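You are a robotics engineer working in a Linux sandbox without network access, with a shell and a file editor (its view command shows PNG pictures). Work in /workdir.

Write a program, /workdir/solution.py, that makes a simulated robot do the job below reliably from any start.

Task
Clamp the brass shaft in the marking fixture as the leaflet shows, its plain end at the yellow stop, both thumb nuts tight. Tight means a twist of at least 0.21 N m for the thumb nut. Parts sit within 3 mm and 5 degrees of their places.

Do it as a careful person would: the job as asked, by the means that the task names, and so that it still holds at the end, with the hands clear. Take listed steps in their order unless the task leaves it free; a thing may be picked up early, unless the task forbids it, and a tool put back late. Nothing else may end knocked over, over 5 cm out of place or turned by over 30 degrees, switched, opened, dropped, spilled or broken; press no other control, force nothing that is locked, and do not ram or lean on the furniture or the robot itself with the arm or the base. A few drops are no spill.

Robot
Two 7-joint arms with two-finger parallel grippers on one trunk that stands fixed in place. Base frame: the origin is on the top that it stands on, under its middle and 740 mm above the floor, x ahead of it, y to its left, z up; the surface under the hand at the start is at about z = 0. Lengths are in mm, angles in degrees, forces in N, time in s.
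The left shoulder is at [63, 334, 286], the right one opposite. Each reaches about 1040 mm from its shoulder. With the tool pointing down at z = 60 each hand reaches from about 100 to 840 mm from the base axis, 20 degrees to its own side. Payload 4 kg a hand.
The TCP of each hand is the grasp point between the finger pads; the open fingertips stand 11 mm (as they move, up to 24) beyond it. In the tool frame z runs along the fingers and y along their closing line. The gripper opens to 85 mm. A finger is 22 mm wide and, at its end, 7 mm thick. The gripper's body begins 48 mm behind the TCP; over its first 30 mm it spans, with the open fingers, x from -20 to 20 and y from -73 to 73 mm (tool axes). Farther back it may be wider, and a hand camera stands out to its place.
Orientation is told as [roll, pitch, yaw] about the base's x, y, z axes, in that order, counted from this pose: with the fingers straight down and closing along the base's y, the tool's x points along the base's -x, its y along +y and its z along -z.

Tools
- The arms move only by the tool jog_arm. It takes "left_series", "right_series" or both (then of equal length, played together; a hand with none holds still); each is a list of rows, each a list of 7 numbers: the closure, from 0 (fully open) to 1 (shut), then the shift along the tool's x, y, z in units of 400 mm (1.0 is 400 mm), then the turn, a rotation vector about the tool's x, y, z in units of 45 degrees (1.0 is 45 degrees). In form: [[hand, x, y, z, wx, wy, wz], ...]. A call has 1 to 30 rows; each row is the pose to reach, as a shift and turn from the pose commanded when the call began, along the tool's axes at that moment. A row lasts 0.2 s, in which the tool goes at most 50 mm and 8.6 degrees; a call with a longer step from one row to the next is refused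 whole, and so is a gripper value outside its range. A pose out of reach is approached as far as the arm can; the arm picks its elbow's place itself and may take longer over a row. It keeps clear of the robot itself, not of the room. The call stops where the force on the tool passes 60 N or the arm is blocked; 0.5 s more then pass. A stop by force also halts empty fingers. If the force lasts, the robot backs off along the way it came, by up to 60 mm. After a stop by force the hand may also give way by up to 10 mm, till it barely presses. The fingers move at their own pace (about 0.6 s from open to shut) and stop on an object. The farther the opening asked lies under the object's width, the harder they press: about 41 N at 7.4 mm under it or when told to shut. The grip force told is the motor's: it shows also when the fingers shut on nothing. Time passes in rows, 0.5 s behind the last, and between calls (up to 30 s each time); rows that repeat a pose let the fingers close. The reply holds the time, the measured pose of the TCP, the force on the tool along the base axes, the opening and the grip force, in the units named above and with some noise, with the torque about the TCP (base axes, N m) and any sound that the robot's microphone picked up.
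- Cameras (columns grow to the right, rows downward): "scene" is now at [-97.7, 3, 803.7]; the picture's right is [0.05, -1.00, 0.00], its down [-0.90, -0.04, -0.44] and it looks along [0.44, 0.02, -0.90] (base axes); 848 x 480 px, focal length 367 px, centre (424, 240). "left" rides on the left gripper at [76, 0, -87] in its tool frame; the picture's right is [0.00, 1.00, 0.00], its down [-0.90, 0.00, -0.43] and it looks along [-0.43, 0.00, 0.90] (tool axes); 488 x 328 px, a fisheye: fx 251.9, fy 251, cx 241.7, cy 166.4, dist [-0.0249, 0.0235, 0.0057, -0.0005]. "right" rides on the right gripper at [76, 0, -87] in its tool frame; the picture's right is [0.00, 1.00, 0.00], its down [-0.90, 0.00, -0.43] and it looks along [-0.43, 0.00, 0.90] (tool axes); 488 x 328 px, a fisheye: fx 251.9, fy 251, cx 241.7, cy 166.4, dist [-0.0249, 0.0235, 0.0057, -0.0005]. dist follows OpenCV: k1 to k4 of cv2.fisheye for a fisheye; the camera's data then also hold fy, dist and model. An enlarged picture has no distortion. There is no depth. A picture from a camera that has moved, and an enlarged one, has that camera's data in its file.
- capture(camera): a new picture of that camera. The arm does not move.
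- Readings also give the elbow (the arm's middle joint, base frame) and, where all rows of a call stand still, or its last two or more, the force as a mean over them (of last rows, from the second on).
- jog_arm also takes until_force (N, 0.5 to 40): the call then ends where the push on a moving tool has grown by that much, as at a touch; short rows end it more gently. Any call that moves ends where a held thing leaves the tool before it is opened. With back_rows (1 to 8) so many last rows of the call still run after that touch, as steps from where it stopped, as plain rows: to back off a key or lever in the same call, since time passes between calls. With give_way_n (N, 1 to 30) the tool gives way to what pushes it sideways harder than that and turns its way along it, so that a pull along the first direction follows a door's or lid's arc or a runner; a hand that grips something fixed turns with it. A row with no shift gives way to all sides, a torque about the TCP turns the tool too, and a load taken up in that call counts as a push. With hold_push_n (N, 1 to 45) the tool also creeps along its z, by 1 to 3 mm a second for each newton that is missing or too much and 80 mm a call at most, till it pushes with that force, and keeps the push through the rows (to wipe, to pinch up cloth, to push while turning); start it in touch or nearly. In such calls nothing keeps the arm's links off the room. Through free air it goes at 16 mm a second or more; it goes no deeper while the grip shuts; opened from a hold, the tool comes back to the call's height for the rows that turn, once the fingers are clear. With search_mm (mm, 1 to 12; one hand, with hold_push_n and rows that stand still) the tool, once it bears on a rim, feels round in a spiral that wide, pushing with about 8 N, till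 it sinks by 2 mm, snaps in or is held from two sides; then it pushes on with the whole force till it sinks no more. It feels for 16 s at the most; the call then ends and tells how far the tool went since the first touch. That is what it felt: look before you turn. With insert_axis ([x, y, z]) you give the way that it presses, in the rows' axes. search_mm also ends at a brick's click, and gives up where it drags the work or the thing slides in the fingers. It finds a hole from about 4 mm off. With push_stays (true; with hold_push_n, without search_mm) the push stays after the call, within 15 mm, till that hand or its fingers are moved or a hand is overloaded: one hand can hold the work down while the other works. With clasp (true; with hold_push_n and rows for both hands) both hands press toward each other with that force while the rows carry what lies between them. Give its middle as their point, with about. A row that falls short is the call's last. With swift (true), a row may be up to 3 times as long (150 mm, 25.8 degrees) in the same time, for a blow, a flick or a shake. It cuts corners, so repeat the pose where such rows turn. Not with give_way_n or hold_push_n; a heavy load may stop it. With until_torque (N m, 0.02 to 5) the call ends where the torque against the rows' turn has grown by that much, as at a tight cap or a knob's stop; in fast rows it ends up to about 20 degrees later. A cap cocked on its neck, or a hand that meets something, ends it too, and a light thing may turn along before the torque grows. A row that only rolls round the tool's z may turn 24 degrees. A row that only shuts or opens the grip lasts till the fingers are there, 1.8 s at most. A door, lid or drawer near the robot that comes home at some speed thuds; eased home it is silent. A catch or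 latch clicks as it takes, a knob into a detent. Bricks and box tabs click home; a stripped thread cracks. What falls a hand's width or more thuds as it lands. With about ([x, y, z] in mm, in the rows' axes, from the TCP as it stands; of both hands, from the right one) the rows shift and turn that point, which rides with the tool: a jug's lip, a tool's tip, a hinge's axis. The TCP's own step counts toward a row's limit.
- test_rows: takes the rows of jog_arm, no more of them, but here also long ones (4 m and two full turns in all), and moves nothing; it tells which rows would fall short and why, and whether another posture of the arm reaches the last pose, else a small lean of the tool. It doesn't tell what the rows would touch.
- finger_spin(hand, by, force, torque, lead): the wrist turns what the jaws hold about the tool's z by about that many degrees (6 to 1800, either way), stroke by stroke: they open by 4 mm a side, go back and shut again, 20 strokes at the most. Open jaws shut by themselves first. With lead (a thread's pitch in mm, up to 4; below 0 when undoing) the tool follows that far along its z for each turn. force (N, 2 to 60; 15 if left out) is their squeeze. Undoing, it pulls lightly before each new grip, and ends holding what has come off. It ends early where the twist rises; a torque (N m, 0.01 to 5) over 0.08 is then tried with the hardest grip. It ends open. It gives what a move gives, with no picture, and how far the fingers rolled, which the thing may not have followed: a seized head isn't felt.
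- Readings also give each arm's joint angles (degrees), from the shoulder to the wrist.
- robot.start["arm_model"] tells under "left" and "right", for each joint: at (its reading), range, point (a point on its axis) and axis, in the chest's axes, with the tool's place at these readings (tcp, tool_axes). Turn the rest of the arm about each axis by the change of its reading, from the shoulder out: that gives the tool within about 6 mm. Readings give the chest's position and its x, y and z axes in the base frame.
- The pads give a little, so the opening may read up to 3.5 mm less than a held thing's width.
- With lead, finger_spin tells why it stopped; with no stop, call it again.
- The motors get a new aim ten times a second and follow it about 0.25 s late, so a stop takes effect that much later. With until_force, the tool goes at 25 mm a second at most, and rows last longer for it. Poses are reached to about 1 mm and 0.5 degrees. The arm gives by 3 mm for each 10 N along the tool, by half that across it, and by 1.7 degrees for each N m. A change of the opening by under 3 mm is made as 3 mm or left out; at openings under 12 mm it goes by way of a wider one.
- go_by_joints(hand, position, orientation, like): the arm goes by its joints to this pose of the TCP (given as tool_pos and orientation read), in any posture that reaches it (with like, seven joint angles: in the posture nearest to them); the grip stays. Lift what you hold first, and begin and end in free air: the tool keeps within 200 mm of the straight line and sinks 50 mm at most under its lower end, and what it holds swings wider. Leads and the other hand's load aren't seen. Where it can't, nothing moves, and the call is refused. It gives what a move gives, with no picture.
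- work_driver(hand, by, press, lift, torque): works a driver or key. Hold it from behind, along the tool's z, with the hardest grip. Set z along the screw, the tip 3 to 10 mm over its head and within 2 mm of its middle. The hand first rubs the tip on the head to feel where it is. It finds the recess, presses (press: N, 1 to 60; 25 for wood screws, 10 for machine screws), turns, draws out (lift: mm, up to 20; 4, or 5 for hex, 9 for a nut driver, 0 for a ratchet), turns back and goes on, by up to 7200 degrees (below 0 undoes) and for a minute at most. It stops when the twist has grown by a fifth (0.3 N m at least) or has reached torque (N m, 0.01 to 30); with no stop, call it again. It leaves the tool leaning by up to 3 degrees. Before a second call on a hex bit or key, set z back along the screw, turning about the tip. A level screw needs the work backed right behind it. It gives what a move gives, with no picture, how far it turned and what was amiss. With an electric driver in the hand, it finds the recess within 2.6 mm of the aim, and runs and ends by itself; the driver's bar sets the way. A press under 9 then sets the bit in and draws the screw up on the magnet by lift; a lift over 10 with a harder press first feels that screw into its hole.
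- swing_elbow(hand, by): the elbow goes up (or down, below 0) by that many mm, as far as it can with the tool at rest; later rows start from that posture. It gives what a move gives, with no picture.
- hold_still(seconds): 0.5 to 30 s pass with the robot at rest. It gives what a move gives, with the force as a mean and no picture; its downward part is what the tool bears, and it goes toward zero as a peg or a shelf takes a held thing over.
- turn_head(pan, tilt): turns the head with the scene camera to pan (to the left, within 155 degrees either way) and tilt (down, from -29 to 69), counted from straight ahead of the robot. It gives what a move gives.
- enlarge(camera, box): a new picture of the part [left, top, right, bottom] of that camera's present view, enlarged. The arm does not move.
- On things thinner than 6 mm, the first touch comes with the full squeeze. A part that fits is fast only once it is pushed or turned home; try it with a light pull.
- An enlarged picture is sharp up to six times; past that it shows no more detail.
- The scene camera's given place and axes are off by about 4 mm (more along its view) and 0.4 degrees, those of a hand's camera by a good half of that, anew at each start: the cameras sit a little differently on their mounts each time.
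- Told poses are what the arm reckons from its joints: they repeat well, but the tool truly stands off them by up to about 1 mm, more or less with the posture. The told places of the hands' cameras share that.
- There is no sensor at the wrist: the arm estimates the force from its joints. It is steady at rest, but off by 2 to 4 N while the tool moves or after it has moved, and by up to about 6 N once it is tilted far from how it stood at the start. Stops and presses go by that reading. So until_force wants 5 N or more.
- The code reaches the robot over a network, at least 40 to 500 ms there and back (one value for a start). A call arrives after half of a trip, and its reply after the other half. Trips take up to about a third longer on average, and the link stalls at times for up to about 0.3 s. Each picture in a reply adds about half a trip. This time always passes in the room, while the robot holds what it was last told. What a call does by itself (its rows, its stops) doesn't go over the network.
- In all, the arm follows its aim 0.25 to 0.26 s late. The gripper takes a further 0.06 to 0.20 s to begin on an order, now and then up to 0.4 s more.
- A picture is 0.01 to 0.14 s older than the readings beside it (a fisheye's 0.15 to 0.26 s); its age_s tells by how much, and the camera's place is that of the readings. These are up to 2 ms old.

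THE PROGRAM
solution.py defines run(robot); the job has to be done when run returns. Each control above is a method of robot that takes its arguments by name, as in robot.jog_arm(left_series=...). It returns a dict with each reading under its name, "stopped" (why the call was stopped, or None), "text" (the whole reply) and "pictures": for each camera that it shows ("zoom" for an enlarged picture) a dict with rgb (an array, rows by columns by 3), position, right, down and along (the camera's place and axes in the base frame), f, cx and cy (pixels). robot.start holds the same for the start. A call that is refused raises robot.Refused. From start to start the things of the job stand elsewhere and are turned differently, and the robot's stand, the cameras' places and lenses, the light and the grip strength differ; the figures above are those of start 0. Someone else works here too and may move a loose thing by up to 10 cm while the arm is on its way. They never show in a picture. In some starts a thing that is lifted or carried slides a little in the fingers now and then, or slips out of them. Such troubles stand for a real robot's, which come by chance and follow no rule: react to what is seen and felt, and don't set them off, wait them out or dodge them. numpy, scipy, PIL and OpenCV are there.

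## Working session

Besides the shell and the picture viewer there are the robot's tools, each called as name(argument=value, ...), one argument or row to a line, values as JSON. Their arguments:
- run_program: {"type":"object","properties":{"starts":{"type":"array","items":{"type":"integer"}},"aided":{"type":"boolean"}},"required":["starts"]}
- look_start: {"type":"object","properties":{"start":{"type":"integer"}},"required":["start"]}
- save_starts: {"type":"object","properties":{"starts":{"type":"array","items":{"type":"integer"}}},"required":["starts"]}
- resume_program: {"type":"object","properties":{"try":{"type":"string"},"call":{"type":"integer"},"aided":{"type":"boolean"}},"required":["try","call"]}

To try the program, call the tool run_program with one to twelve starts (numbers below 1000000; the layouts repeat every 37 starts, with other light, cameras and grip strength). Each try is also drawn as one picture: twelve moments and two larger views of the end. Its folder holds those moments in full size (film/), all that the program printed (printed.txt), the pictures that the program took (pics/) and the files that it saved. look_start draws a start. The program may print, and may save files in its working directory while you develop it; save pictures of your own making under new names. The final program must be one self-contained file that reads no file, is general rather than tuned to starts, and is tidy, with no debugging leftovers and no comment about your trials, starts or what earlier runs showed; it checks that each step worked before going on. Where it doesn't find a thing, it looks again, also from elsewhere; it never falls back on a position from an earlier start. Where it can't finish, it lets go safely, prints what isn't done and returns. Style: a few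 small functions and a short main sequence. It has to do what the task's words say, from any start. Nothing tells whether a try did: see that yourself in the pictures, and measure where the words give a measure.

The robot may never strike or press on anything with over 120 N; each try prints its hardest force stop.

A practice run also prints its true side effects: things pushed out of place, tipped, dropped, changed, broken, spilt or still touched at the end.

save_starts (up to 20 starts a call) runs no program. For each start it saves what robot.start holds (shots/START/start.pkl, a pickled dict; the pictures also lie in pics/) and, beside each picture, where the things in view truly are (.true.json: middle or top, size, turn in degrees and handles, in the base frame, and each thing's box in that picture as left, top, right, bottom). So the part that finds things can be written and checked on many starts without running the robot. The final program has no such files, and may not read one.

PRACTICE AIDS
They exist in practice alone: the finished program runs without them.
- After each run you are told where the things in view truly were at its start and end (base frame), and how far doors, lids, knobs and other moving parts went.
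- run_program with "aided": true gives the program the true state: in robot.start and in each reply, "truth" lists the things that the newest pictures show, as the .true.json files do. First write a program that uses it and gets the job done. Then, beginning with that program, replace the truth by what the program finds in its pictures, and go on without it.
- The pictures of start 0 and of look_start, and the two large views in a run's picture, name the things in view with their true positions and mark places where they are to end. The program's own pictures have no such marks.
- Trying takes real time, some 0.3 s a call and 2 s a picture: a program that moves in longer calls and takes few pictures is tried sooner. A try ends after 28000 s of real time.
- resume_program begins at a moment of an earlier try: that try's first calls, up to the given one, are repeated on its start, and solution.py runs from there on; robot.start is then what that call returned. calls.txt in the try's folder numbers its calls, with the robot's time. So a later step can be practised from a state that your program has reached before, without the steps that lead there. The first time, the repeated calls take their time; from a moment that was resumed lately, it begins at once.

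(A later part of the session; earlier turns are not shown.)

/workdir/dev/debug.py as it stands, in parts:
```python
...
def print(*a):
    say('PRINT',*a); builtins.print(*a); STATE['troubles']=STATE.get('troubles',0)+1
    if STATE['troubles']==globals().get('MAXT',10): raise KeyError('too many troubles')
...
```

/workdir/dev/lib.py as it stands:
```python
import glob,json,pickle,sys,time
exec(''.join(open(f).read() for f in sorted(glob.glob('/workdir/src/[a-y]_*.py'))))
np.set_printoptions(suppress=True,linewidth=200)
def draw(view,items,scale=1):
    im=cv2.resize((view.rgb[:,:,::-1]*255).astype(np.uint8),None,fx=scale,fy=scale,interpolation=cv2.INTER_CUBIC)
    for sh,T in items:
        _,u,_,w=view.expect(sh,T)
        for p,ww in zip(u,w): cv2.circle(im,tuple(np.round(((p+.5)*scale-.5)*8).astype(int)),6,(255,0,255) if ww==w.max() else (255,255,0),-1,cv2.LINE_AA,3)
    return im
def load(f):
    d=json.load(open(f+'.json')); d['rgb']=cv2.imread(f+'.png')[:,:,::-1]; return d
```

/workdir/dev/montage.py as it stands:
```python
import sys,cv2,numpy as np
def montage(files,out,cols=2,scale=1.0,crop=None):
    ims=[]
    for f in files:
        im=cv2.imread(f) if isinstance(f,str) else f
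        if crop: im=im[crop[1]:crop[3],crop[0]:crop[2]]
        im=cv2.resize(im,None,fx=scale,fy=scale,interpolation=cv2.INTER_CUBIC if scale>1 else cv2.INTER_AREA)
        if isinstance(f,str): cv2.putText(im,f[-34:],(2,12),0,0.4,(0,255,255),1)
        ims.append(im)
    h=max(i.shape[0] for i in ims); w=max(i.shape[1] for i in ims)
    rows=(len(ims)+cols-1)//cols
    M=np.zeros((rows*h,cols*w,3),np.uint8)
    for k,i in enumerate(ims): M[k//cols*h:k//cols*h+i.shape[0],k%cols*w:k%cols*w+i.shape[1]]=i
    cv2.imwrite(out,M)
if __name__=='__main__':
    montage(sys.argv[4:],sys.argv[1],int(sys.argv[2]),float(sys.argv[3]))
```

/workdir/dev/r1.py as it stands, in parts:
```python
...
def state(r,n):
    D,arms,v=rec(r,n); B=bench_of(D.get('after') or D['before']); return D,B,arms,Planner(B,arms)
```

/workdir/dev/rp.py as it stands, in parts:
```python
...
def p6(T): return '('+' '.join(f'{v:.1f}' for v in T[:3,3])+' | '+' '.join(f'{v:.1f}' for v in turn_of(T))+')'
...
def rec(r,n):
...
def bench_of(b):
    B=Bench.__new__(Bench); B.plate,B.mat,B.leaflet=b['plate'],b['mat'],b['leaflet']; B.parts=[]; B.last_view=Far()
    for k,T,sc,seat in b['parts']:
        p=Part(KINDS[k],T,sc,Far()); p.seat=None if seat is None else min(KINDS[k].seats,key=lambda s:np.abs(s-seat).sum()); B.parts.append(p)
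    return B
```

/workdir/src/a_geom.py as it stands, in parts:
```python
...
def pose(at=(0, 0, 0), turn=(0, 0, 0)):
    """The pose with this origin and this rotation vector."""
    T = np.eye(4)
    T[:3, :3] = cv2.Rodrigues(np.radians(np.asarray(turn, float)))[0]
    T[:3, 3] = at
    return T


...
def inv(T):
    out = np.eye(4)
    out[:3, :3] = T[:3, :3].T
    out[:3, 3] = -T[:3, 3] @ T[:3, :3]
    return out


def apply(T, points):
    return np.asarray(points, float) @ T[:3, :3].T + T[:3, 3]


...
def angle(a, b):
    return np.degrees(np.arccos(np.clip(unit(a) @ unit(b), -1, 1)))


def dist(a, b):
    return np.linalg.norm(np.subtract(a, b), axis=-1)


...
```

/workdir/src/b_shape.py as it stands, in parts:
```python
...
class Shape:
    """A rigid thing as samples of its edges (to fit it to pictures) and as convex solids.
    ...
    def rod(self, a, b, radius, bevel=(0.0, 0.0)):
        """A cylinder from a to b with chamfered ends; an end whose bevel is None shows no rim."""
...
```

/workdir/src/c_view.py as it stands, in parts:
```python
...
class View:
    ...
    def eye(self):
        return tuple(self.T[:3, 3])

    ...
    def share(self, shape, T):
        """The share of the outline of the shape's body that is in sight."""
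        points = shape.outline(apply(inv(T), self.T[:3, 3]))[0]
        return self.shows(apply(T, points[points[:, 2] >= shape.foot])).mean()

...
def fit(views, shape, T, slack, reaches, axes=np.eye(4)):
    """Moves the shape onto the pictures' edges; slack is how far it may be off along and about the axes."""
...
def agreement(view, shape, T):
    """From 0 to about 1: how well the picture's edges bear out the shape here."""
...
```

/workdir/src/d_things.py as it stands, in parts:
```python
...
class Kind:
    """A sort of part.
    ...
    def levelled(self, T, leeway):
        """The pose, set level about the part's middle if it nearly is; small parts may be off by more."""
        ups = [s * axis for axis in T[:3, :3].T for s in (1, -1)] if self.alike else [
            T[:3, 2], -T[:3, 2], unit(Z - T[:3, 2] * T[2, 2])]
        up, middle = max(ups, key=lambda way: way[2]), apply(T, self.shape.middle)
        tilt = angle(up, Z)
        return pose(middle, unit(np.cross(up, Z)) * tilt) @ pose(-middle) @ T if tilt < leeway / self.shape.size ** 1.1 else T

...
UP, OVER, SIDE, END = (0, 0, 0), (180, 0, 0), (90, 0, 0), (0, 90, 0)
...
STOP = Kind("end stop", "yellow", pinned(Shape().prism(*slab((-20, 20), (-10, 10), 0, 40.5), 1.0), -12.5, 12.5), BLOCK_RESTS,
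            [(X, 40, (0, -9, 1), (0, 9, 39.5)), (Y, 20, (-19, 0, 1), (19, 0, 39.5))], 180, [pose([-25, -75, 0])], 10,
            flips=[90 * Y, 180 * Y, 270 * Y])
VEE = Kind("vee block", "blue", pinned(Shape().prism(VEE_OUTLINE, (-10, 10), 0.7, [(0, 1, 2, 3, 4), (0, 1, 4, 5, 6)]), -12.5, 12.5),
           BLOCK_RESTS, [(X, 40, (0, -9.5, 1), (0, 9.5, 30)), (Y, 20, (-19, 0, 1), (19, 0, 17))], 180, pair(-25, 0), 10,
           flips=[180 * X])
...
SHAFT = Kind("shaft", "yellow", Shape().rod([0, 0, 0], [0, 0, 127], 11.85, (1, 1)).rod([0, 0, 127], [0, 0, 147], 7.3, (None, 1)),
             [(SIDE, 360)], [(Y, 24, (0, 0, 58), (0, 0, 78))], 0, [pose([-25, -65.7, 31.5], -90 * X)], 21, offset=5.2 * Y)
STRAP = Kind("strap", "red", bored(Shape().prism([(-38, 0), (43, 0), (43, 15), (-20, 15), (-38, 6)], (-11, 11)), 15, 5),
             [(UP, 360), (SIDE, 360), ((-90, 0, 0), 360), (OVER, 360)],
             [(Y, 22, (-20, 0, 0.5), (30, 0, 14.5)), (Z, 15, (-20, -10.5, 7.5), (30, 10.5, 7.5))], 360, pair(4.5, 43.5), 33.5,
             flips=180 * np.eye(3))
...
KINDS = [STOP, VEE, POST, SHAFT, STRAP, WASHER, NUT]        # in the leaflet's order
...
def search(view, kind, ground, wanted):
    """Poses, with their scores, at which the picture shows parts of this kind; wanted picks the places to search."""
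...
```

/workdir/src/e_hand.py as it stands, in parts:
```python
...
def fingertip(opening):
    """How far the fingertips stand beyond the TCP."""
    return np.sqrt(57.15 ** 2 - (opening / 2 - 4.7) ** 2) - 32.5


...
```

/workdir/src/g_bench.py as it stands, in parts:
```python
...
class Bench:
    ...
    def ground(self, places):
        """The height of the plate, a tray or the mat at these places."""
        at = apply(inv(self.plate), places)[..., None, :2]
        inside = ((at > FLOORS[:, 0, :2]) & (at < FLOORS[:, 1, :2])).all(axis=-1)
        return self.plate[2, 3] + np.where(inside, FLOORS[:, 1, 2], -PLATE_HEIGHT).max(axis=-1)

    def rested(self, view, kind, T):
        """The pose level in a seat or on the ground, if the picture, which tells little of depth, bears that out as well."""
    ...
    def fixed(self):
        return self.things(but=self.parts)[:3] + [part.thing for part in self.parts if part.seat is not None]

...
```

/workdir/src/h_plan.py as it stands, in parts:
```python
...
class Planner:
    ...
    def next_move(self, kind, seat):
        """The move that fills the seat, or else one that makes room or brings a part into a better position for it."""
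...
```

```bash
cd /workdir; n=$(grep -m1 "FILL shaft" runs/037_start13/log.txt | sed -E 's/.*c([0-9]+)\].*/\1/'); dev/lf 037_start13 $n 560 230 | head -70
```

```text
c235 v036_spot post(341.7 -155.3 35.3 T0 s0.77)
c235 confirm post(341.4 -155.3 34.4 T0 s0.77) loose (0.3 -0.5 -1.0 | 0 0 164.6) TRUE[ 0.6 0.3 -0.4]T0
c235 FILL shaft
c235 plan shaft(295.3 -336.9 13.9 T90 s0.79) seat left w24 c4.7 L8/8 TRUE[ 0.7 0.9 -1.9]T19
c246 v037_spot washer(302.9 -402.4 9.1 T0 s0.84) shaft(295.9 -336.1 15.2 T90 s0.84) nut(211.0 -443.3 8.1 T0 s0.62)
c246 plan shaft(295.9 -336.1 15.2 T90 s0.84) seat left w24 c3.3 L8/8 TRUE[ 0.1 0.1 -3.2]T19
c250 v038_spot washer(302.7 -402.4 9.1 T0 s0.85) shaft(295.9 -336.0 15.3 T90 s0.83)
c250 plan shaft(295.9 -336.0 15.3 T90 s0.83) seat left w24 c3.3 L7/8 TRUE[ 0.1 -0. -3.3]T19
c252 touch left 0.6 moved [ 0.1 0.1 -4.9] dF [ 1.8 -1. 0.9]
c256 v039_hold slip (-2.8 -2.3 -2.4 | 0 0 -0.3) a0.28 w23.2 shaft(292.4 -333.8 62.3 T90 s0.83) seat left w24 c3.3 L7/8 TRUE[ 0.6 -2.2 -8.3]T40
c256 PRINT Trying again: the shaft is not in the fingers as it was taken.
c262 jog_arm stopped: stopped in row 5 (left hand): the held thing left the tool | [240.0, -196.4, 159.6] [160.8, -556.3, 331.6]
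c262 NOGO from (298.6 -335.9 150.1 | -179.6 1.4 -11.8) [ 70.1 65.6 -16.4 26.5 22.1 87.2 -76.7] to (502.8 200.1 78.9 | 179.6 0 11.8) 23 at (240.0 -196.4 159.6 | 179.5 -1.1 7.5) [ 61.9 41.4 -21.2 77.1 20.7 63.7 -86.6]
c265 touch left 20.0 moved [ -0.4 0.6 -52.6] dF [-0.6 -0.7 0.3]
c279 v040_spot washer(257.7 -385.3 9.1 T0 s0.84) shaft(231.0 -246.2 12.2 T90 s0.44) lack ['shaft']
c281 v041_spot lack ['shaft']
c283 v042_spot strap(179.4 -553.3 4.5 T4 s0.95) strap(288.1 -598.2 4.3 T6 s0.95) nut(205.8 -544.1 14.5 T90 s0.70) nut(211.2 -442.5 8.1 T0 s0.65) lack ['shaft']
c288 v043_spot lack ['shaft']
c293 v044_spot lack ['shaft']
c300 v045_spot lack ['shaft']
c304 v046_spot lack ['shaft']
c308 v047_spot lack ['shaft']
c313 v048_spot lack ['shaft']
c317 v049_spot lack ['shaft']
c321 v050_spot lack ['shaft']
c329 v051_spot nut(210.2 -442.5 8.1 T0 s0.71) shaft(178.9 -234.0 12.2 T90 s0.54) lack ['shaft']
c333 v052_spot lack ['shaft']
c338 v053_spot nut(209.8 -443.5 8.0 T0 s0.65) lack ['shaft']
c342 v054_spot strap(286.3 -598.1 8.0 T0 s0.75) nut(226.6 -448.3 14.1 T0 s0.54) lack ['shaft', 'thumb nut']
c346 v055_spot washer(252.4 -377.7 13.8 T0 s0.92) nut(211.6 -442.9 8.1 T0 s0.82) nut(238.9 -513.0 14.2 T0 s0.75) lack ['shaft']
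c351 v056_spot strap(286.9 -598.8 8.0 T0 s1.01) strap(180.0 -554.1 8.0 T0 s0.76) lack ['shaft']
c351 surveyed; leaflet (469.5 -162.8 0 | 0 0 -4.5) []
c351 PRINT Trying again: no way was found to bring the shaft to its place.
c363 v057_spot washer(301.2 -402.8 9.0 T0 s0.97) washer(257.0 -385.8 9.0 T0 s0.81) nut(210.2 -442.8 8.0 T0 s0.62) shaft(213.7 -236.7 12.2 T90 s0.44) lack ['shaft', 'strap', 'thumb nut']
c365 v058_spot lack ['shaft', 'strap', 'thumb nut']
c367 v059_spot strap(179.8 -553.5 5.7 T4 s0.96) strap(288.2 -598.4 5.4 T6 s0.94) nut(211.6 -442.5 8.1 T0 s0.65) nut(239.9 -514.1 17.1 T25 s0.54) lack ['shaft', 'thumb nut']
c371 v060_spot strap(179.1 -554.5 8.1 T0 s1.00) nut(210.9 -443.2 8.1 T0 s0.76) nut(238.4 -513.1 14.1 T0 s0.73) lack ['shaft']
c375 v061_spot lack ['shaft']
c380 v062_spot lack ['shaft']
c387 v063_spot lack ['shaft']
c391 v064_spot lack ['shaft']
c396 v065_spot lack ['shaft']
c401 v066_spot lack ['shaft']
c405 v067_spot lack ['shaft']
c409 v068_spot lack ['shaft']
c417 v069_spot shaft(179.7 -234.6 12.4 T90 s0.56) lack ['shaft']
c421 v070_spot shaft(180.9 -238.8 12.4 T90 s0.44) lack ['shaft']
c426 v071_spot shaft(190.7 -229.8 12.4 T90 s0.54) lack ['shaft']
c430 v072_spot lack ['shaft']
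c434 v073_spot strap(286.7 -598.1 8.2 T0 s0.74) lack ['shaft']
c438 v074_spot strap(285.8 -599.1 8.2 T0 s0.91) lack ['shaft']
c438 surveyed; leaflet (469.1 -163.6 0 | 0 0 -4.6) []
c438 plan shaft(190.7 -229.8 12.4 T90 s0.50) seat left w24 c2.2 L0/0 TRUE[ 5.3 5.8 20.6]T52
c449 v075_spot lack ['shaft']
c449 plan shaft(190.7 -229.8 12.4 T90 s0.50) seat left w24 c1.1 L0/0 TRUE[ 5.3 5.8 20.6]T52
c449 PRINT Trying again: the shaft could not be made out.
c465 v076_spot washer(301.2 -403.0 9.2 T0 s0.99) washer(257.0 -386.0 9.2 T0 s0.83) shaft(230.1 -246.6 12.4 T90 s0.45) lack ['shaft']
c467 v077_spot lack ['shaft']
c469 v078_spot strap(288.0 -598.2 5.5 T6 s0.96) lack ['shaft']
c474 v079_spot lack ['shaft']
c479 v080_spot lack ['shaft']
c486 v081_spot lack ['shaft']
c490 v082_spot lack ['shaft']
c495 v083_spot lack ['shaft']
c500 v084_spot lack ['shaft']
c504 v085_spot lack ['shaft']
c508 v086_spot lack ['shaft']
c516 v087_spot shaft(179.7 -235.0 12.4 T90 s0.54) lack ['shaft']
c520 v088_spot shaft(181.2 -239.4 12.4 T90 s0.41) lack ['shaft']
c525 v089_spot shaft(190.2 -231.0 12.4 T90 s0.55) lack ['shaft']
```

View /workdir/runs/037_start13/film.png

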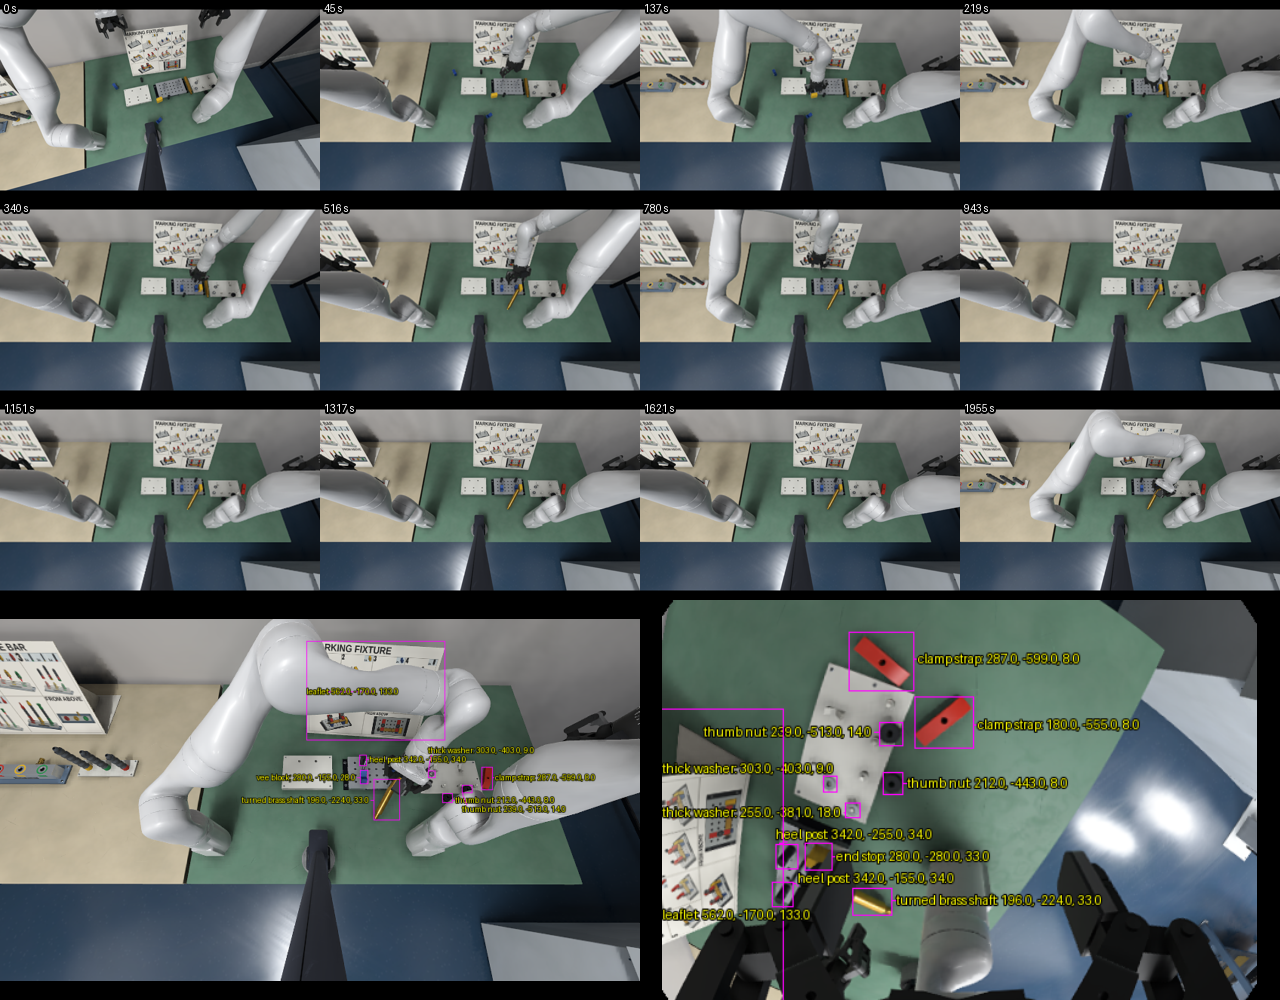

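```bash
cd /workdir; dev/py dev/montage.py /tmp/a.png 4 0.95 runs/037_start13/v0{37,38,39,43,44,51,69,70,71,75,87,89}_*.jpg
```

```text
(no output)
```

View /tmp/a.png

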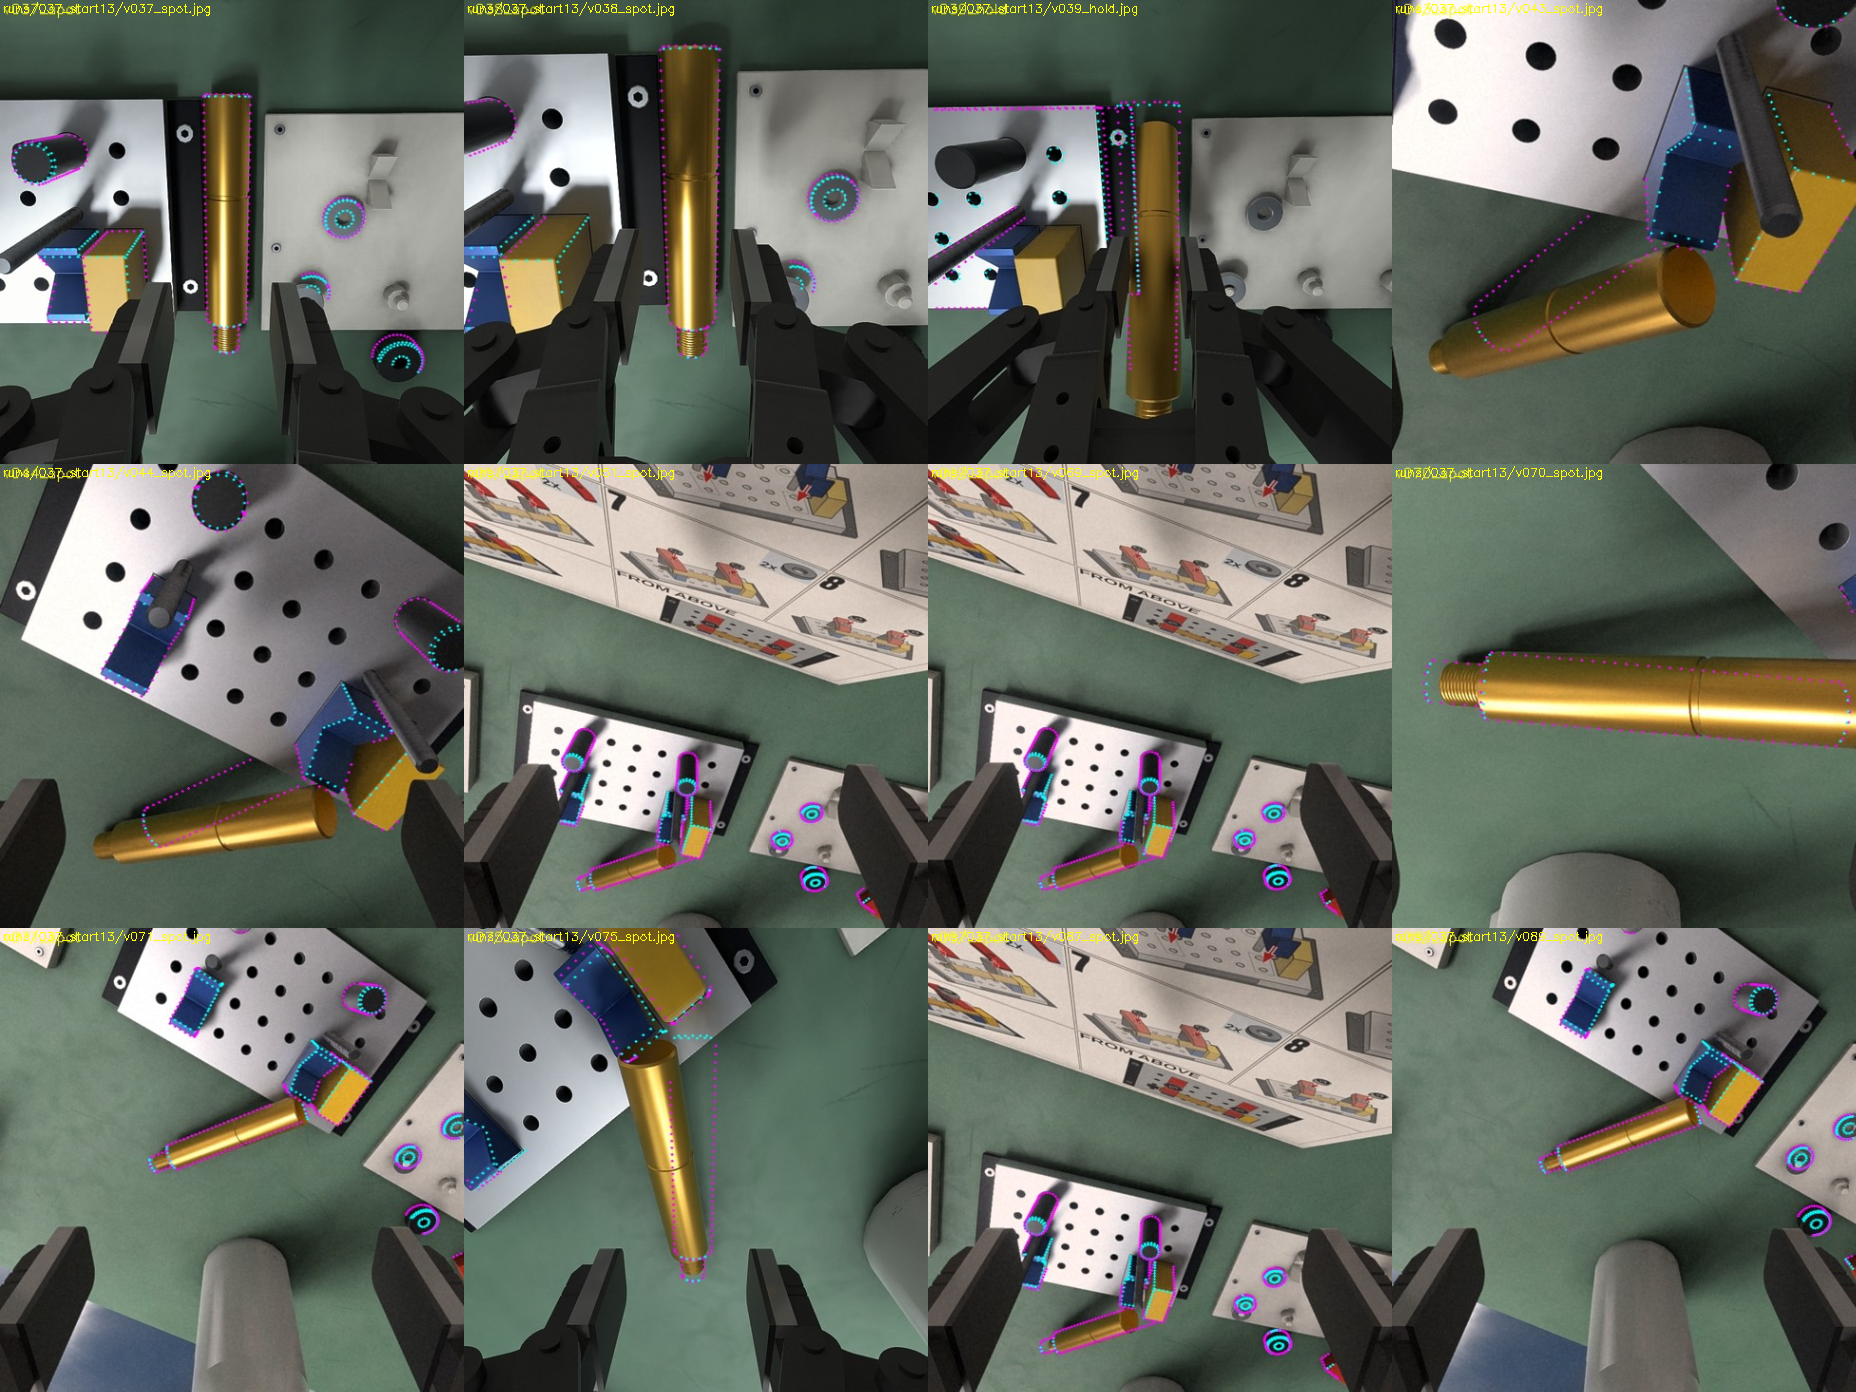

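```bash
cd /workdir/dev; cat > t.py <<'E'
from rp import *
from r1 import state
R='037_start13'
D,B,arms,P=state(R,38); print('plate',p6(B.plate))
m=P.next_move(SHAFT,SHAFT.seats[0]); tool=m.start@m.grasp; print('tips z',apply(tool,Z*fingertip(24)),m.part.middle, apply(inv(m.start),apply(tool,Z*fingertip(24))))
for n in (37,38):
    D,arms,v=rec(R,n); B=bench_of(D['before']); v.things=v.robot+B.fixed(); part=[p for p in B.parts if p.kind is SHAFT][0]
    T=fit([v],SHAFT.shape,part.T,[5,5,5,4,4,10],(5,4,3,2,1,1,.5)); Rr=B.rested(v,SHAFT,T); L=SHAFT.levelled(T,300)
    print(n,p6(B.plate),apply(T,SHAFT.shape.middle).round(1),angle(T[:3,2],Z),agreement(v,SHAFT.shape,T),apply(Rr,SHAFT.shape.middle).round(1),agreement(v,SHAFT.shape,Rr), B.ground(apply(T,SHAFT.shape.middle)))
    for z in (12,13,14,15):
        s=L[:3,3]-v.T[:3,3]; F=fit([v],SHAFT.shape,pose(s*(z-L[2,3])/s[2])@L,[2,2,.3,.05,.05,3],(2,1,.5)); print('   ',z,F[2,3].round(1),round(agreement(v,SHAFT.shape,F),2))
E
./py t.py; cat > t2.py <<'E'
from rp import *
R='037_start13'
def variant(tilts):
    return Kind("shaft","yellow",SHAFT.shape,[(SIDE,360)]+[((90+a,0,0),360) for a in tilts],SHAFT.faces,0,SHAFT.seats,21)
for n in (40,43,44,51,70,71,75):
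    D,arms,v=rec(R,n); B=bench_of(D['before']); v.things=v.robot+B.fixed(); out=[]
    for tilts in ((),(10,-10),(18,-18),(30,-30)):
        SHAFT.poses=variant(tilts).poses; t=time.time()
        f=search(v,SHAFT,B.ground,lambda p:dist(p[:,:2],[196,-224])<120); s,T=max(f,key=lambda f:f[0]) if f else (0,np.eye(4))
        out.append(f"{s:.2f} T{angle(T[:3,2],Z):.0f} {apply(T,SHAFT.shape.middle).round()} {time.time()-t:.1f}s")
    print(n,' | '.join(out))
E
./py t2.py
```

```text
plate (304.0 -205.2 18.6 | -0.0 0.0 -0.2)
tips z [ 301.8 -336.    12.5] [ 295.9 -336.    15.3] [ 2.8  0.  67.6]
37 (304.0 -205.2 18.6 | -0.0 0.0 -0.2) [ 295.9 -336.1   15.2] 89.90422721264585 0.7648906246826297 [ 295.9 -336.1   15.2] 0.7645326661993705 0.586712167382931
    12 12.1 0.59
    13 13.2 0.64
    14 14.1 0.72
    15 15.0 0.76
38 (304.0 -205.2 18.6 | -0.0 0.0 -0.2) [ 295.9 -335.9   15.3] 90.13949802259435 0.7720180881371789 [ 295.9 -335.9   15.3] 0.7751616646508036 0.586712167382931
    12 12.1 0.57
    13 13.2 0.63
    14 14.2 0.72
    15 15.0 0.77
40 0.46 T90 [ 231. -246.   13.] 1.4s | 0.59 T103 [ 198. -226.   22.] 1.6s | 0.69 T111 [ 196. -224.   32.] 1.2s | 0.63 T121 [ 193. -222.   40.] 1.2s
43 0.38 T90 [ 190. -253.   12.] 1.4s | 0.48 T102 [ 187. -232.   21.] 3.3s | 0.64 T110 [ 193. -224.   32.] 3.1s | 0.38 T90 [ 190. -253.   12.] 3.6s
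44 0.39 T92 [ 177. -226.   12.] 0.9s | 0.45 T97 [ 184. -234.   12.] 2.5s | 0.72 T111 [ 196. -223.   35.] 2.4s | 0.41 T119 [ 255. -252.   64.] 2.4s
51 0.56 T91 [ 177. -234.   11.] 0.8s | 0.56 T91 [ 177. -234.   11.] 1.8s | 0.65 T109 [ 184. -224.   23.] 1.8s | 0.56 T91 [ 177. -234.   11.] 1.9s
70 0.35 T93 [ 176. -238.    2.] 1.5s | 0.72 T109 [ 192. -226.   30.] 4.5s | 0.76 T111 [ 195. -223.   35.] 3.6s | 0.38 T59 [ 245. -247.   61.] 3.5s
71 0.56 T90 [ 192. -229.   16.] 0.8s | 0.82 T109 [ 195. -225.   32.] 2.2s | 0.85 T110 [ 195. -224.   34.] 2.2s | 0.85 T111 [ 196. -224.   36.] 2.2s
75 0.49 T92 [ 205. -224.   20.] 1.1s | 0.61 T102 [ 196. -220.   24.] 2.9s | 0.83 T110 [ 197. -223.   36.] 2.9s | 0.67 T114 [ 199. -224.   33.] 3.1s
```

```bash
cd /workdir/dev; cat > t.py <<'E'
from rp import *
def shaft(r,l): 
    s=Shape().rod([0,0,0],[0,0,127+l],r,(1,1)).rod([0,0,127+l],[0,0,147+l],7.3,(None,1)); s.paint='yellow'; return s
V=[shaft(11.85,0),shaft(12,0),shaft(12,1),shaft(11.85,1)]
A=[]
for d in sorted(glob.glob('/workdir/runs/03[0467]_start*')):
    r=d.split('/')[-1]; es={}
    for f in sorted(glob.glob(d+'/v*_spot.pkl')):
        D=pickle.load(open(f,'rb')); eye=D['view']['T'][:3,3]; v=None
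        for k,T,sc,seat in D['after']['parts']:
            kind=KINDS[k]; mid=apply(T,kind.shape.middle)
            if seat is not None or sc<0.65 or dist(eye,mid)>215 or kind not in (SHAFT,STRAP,STOP,VEE) or any(np.allclose(T,b[1]) for b in D['before']['parts']): continue
            t=[t for t in D['truth'] if kind.name.split()[-1] in t['name'] and dist(t['centre'],mid)<8]
            if not t or len(es.get(kind.name,[]))>=2: continue
            if v is None: _,arms,v=rec(r,int(f.split('/')[-1][1:4])); B=bench_of(D['after']); v.things=v.robot+B.fixed()
            if v.share(kind.shape,T)<0.9: continue
            e=[]
            for sh in (V if kind is SHAFT else [kind.shape]):
                F=fit([v],sh,T,[8,8,8,4,4,10],(3,2,1,1,.5,.5)); e.append(apply(F,sh.middle)[2]-t[0]['centre'][2])
            es.setdefault(kind.name,[]).append(e)
    if 'shaft' in es:
        o=[np.mean(v) for k,v in es.items() if k!='shaft']; print(r,np.round(np.mean(es['shaft'],0),1),np.round(o,1)); A.append([*np.mean(es['shaft'],0),np.mean(o)])
print(np.round(np.mean(A,0),1),np.round(np.std(A,0),1))
E
./py t.py
```

```text
030_start16 [2.  0.7 0.3 1.6] [-0.4 -0.  -1. ]
030_start23 [ 0.7 -0.1  0.2  1.1] [-0.6  0.5 -0.2]
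030_start25 [1.2 0.5 0.  0.9] [0.8 1.  0.2]
030_start4 [2.1 1.1 0.5 1.6] [ 0.2  0.7 -0.5]
030_start5 [2.9 1.8 1.1 2.3] [0.7 0.8 0. ]
034_start10 [1.6 0.6 0.2 1.2] [-0.1  0.4 -0.4]
034_start16 [ 1.3 -0.1 -0.3  0.9] [-0.3 -0.2 -1.3]
034_start23 [1.4 0.5 0.1 1. ] [-0.5  0.5 -0.1]
034_start30 [2.  1.  0.2 1.9] [-0.3  0.2 -0.2]
034_start6 [ 1.3  0.3 -0.   1.1] [-0.4  0.1 -0.6]
034_start8 [-1.7 -2.8 -3.  -1.9] [ 0.4  0.2 -3. ]
036_start20 [1.9 0.3 0.4 1.3] [-0.2  0.5 -0.4]
037_start11 [ 1.4  0.2 -0.3  0.9] [ 0.6  0.3 -0.1]
037_start12 [2.2 1.1 0.4 1.5] [ 0.2  0.5 -0.1]
037_start13 [3.3 2.1 1.5 2.8] [0.3 0.7]
037_start15 [ 1.8  0.6 -0.1  1.2] [ 0.5  0.2 -0.6]
037_start17 [1.4 0.4 0.  1.1] [ 0.3  0.3 -0.2]
037_start18 [ 1.3  0.1 -0.4  1. ] [-0.2 -0.3 -0.7]
[ 1.6  0.5  0.1  1.2 -0. ] [1.  1.  0.9 0.9 0.4]
```

```bash
cd /workdir; ls; ls src dev runs | head -120; wc -l src/*.py
```

```text
__pycache__
dev
old
pics
runs
shots
solution.py
src
start0
dev:
base0.py
benches
build.sh
cal1.py
cal2.py
comp.py
data.py
dbg.py
debug.py
det1.py
det1.sh
det2.py
dims.py
exp1.py
exp2.pkl
exp2.py
false.py
false2.py
flips.py
flips2.py
hold1.py
hold2.py
kin1.py
lf
lg
lib.py
lst.py
main1.py
main2.py
montage.py
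pads1.py
pads2.py
par.sh
plan1.py
py
r1.py
res
rp.py
sub.py
survey1.py
t.py
t2.py
truth.py

runs:
003_start3
004_start3
005_start3
006_start3
007_start3
008_start3
009_start27
010_start25
010_start35
011_start0
011_start1
011_start11
011_start13
011_start14
011_start15
011_start16
011_start2
011_start4
011_start5
011_start7
011_start9
012_start20
012_start21
012_start23
012_start24
012_start26
012_start27
012_start29
012_start30
012_start33
012_start34
013_start0
014_start0
014_start7
015_start0
015_start15
015_start7
016_start0
016_start15
016_start22
016_start7
017_start0
017_start15
017_start22
017_start7
018_start0
018_start15
018_start22
018_start7
019_start0
020_start0
021_start0
022_start0
023_start0
024_start0
024_start7
025_start2
025_start3
025_start5
025_start9
026_start1
026_start14
026_start2
026_start21
026_start25
026_start29
026_start3
026_start5
027_start14
027_start2
027_start24
027_start25
027_start29
027_start5
   75 src/a_geom.py
  109 src/b_shape.py
  218 src/c_view.py
  224 src/d_things.py
   67 src/e_hand.py
  219 src/f_arm.py
  174 src/g_bench.py
  229 src/h_plan.py
  137 src/i_look.py
  171 src/j_work.py
   33 src/z_main.py
 1656 total
```

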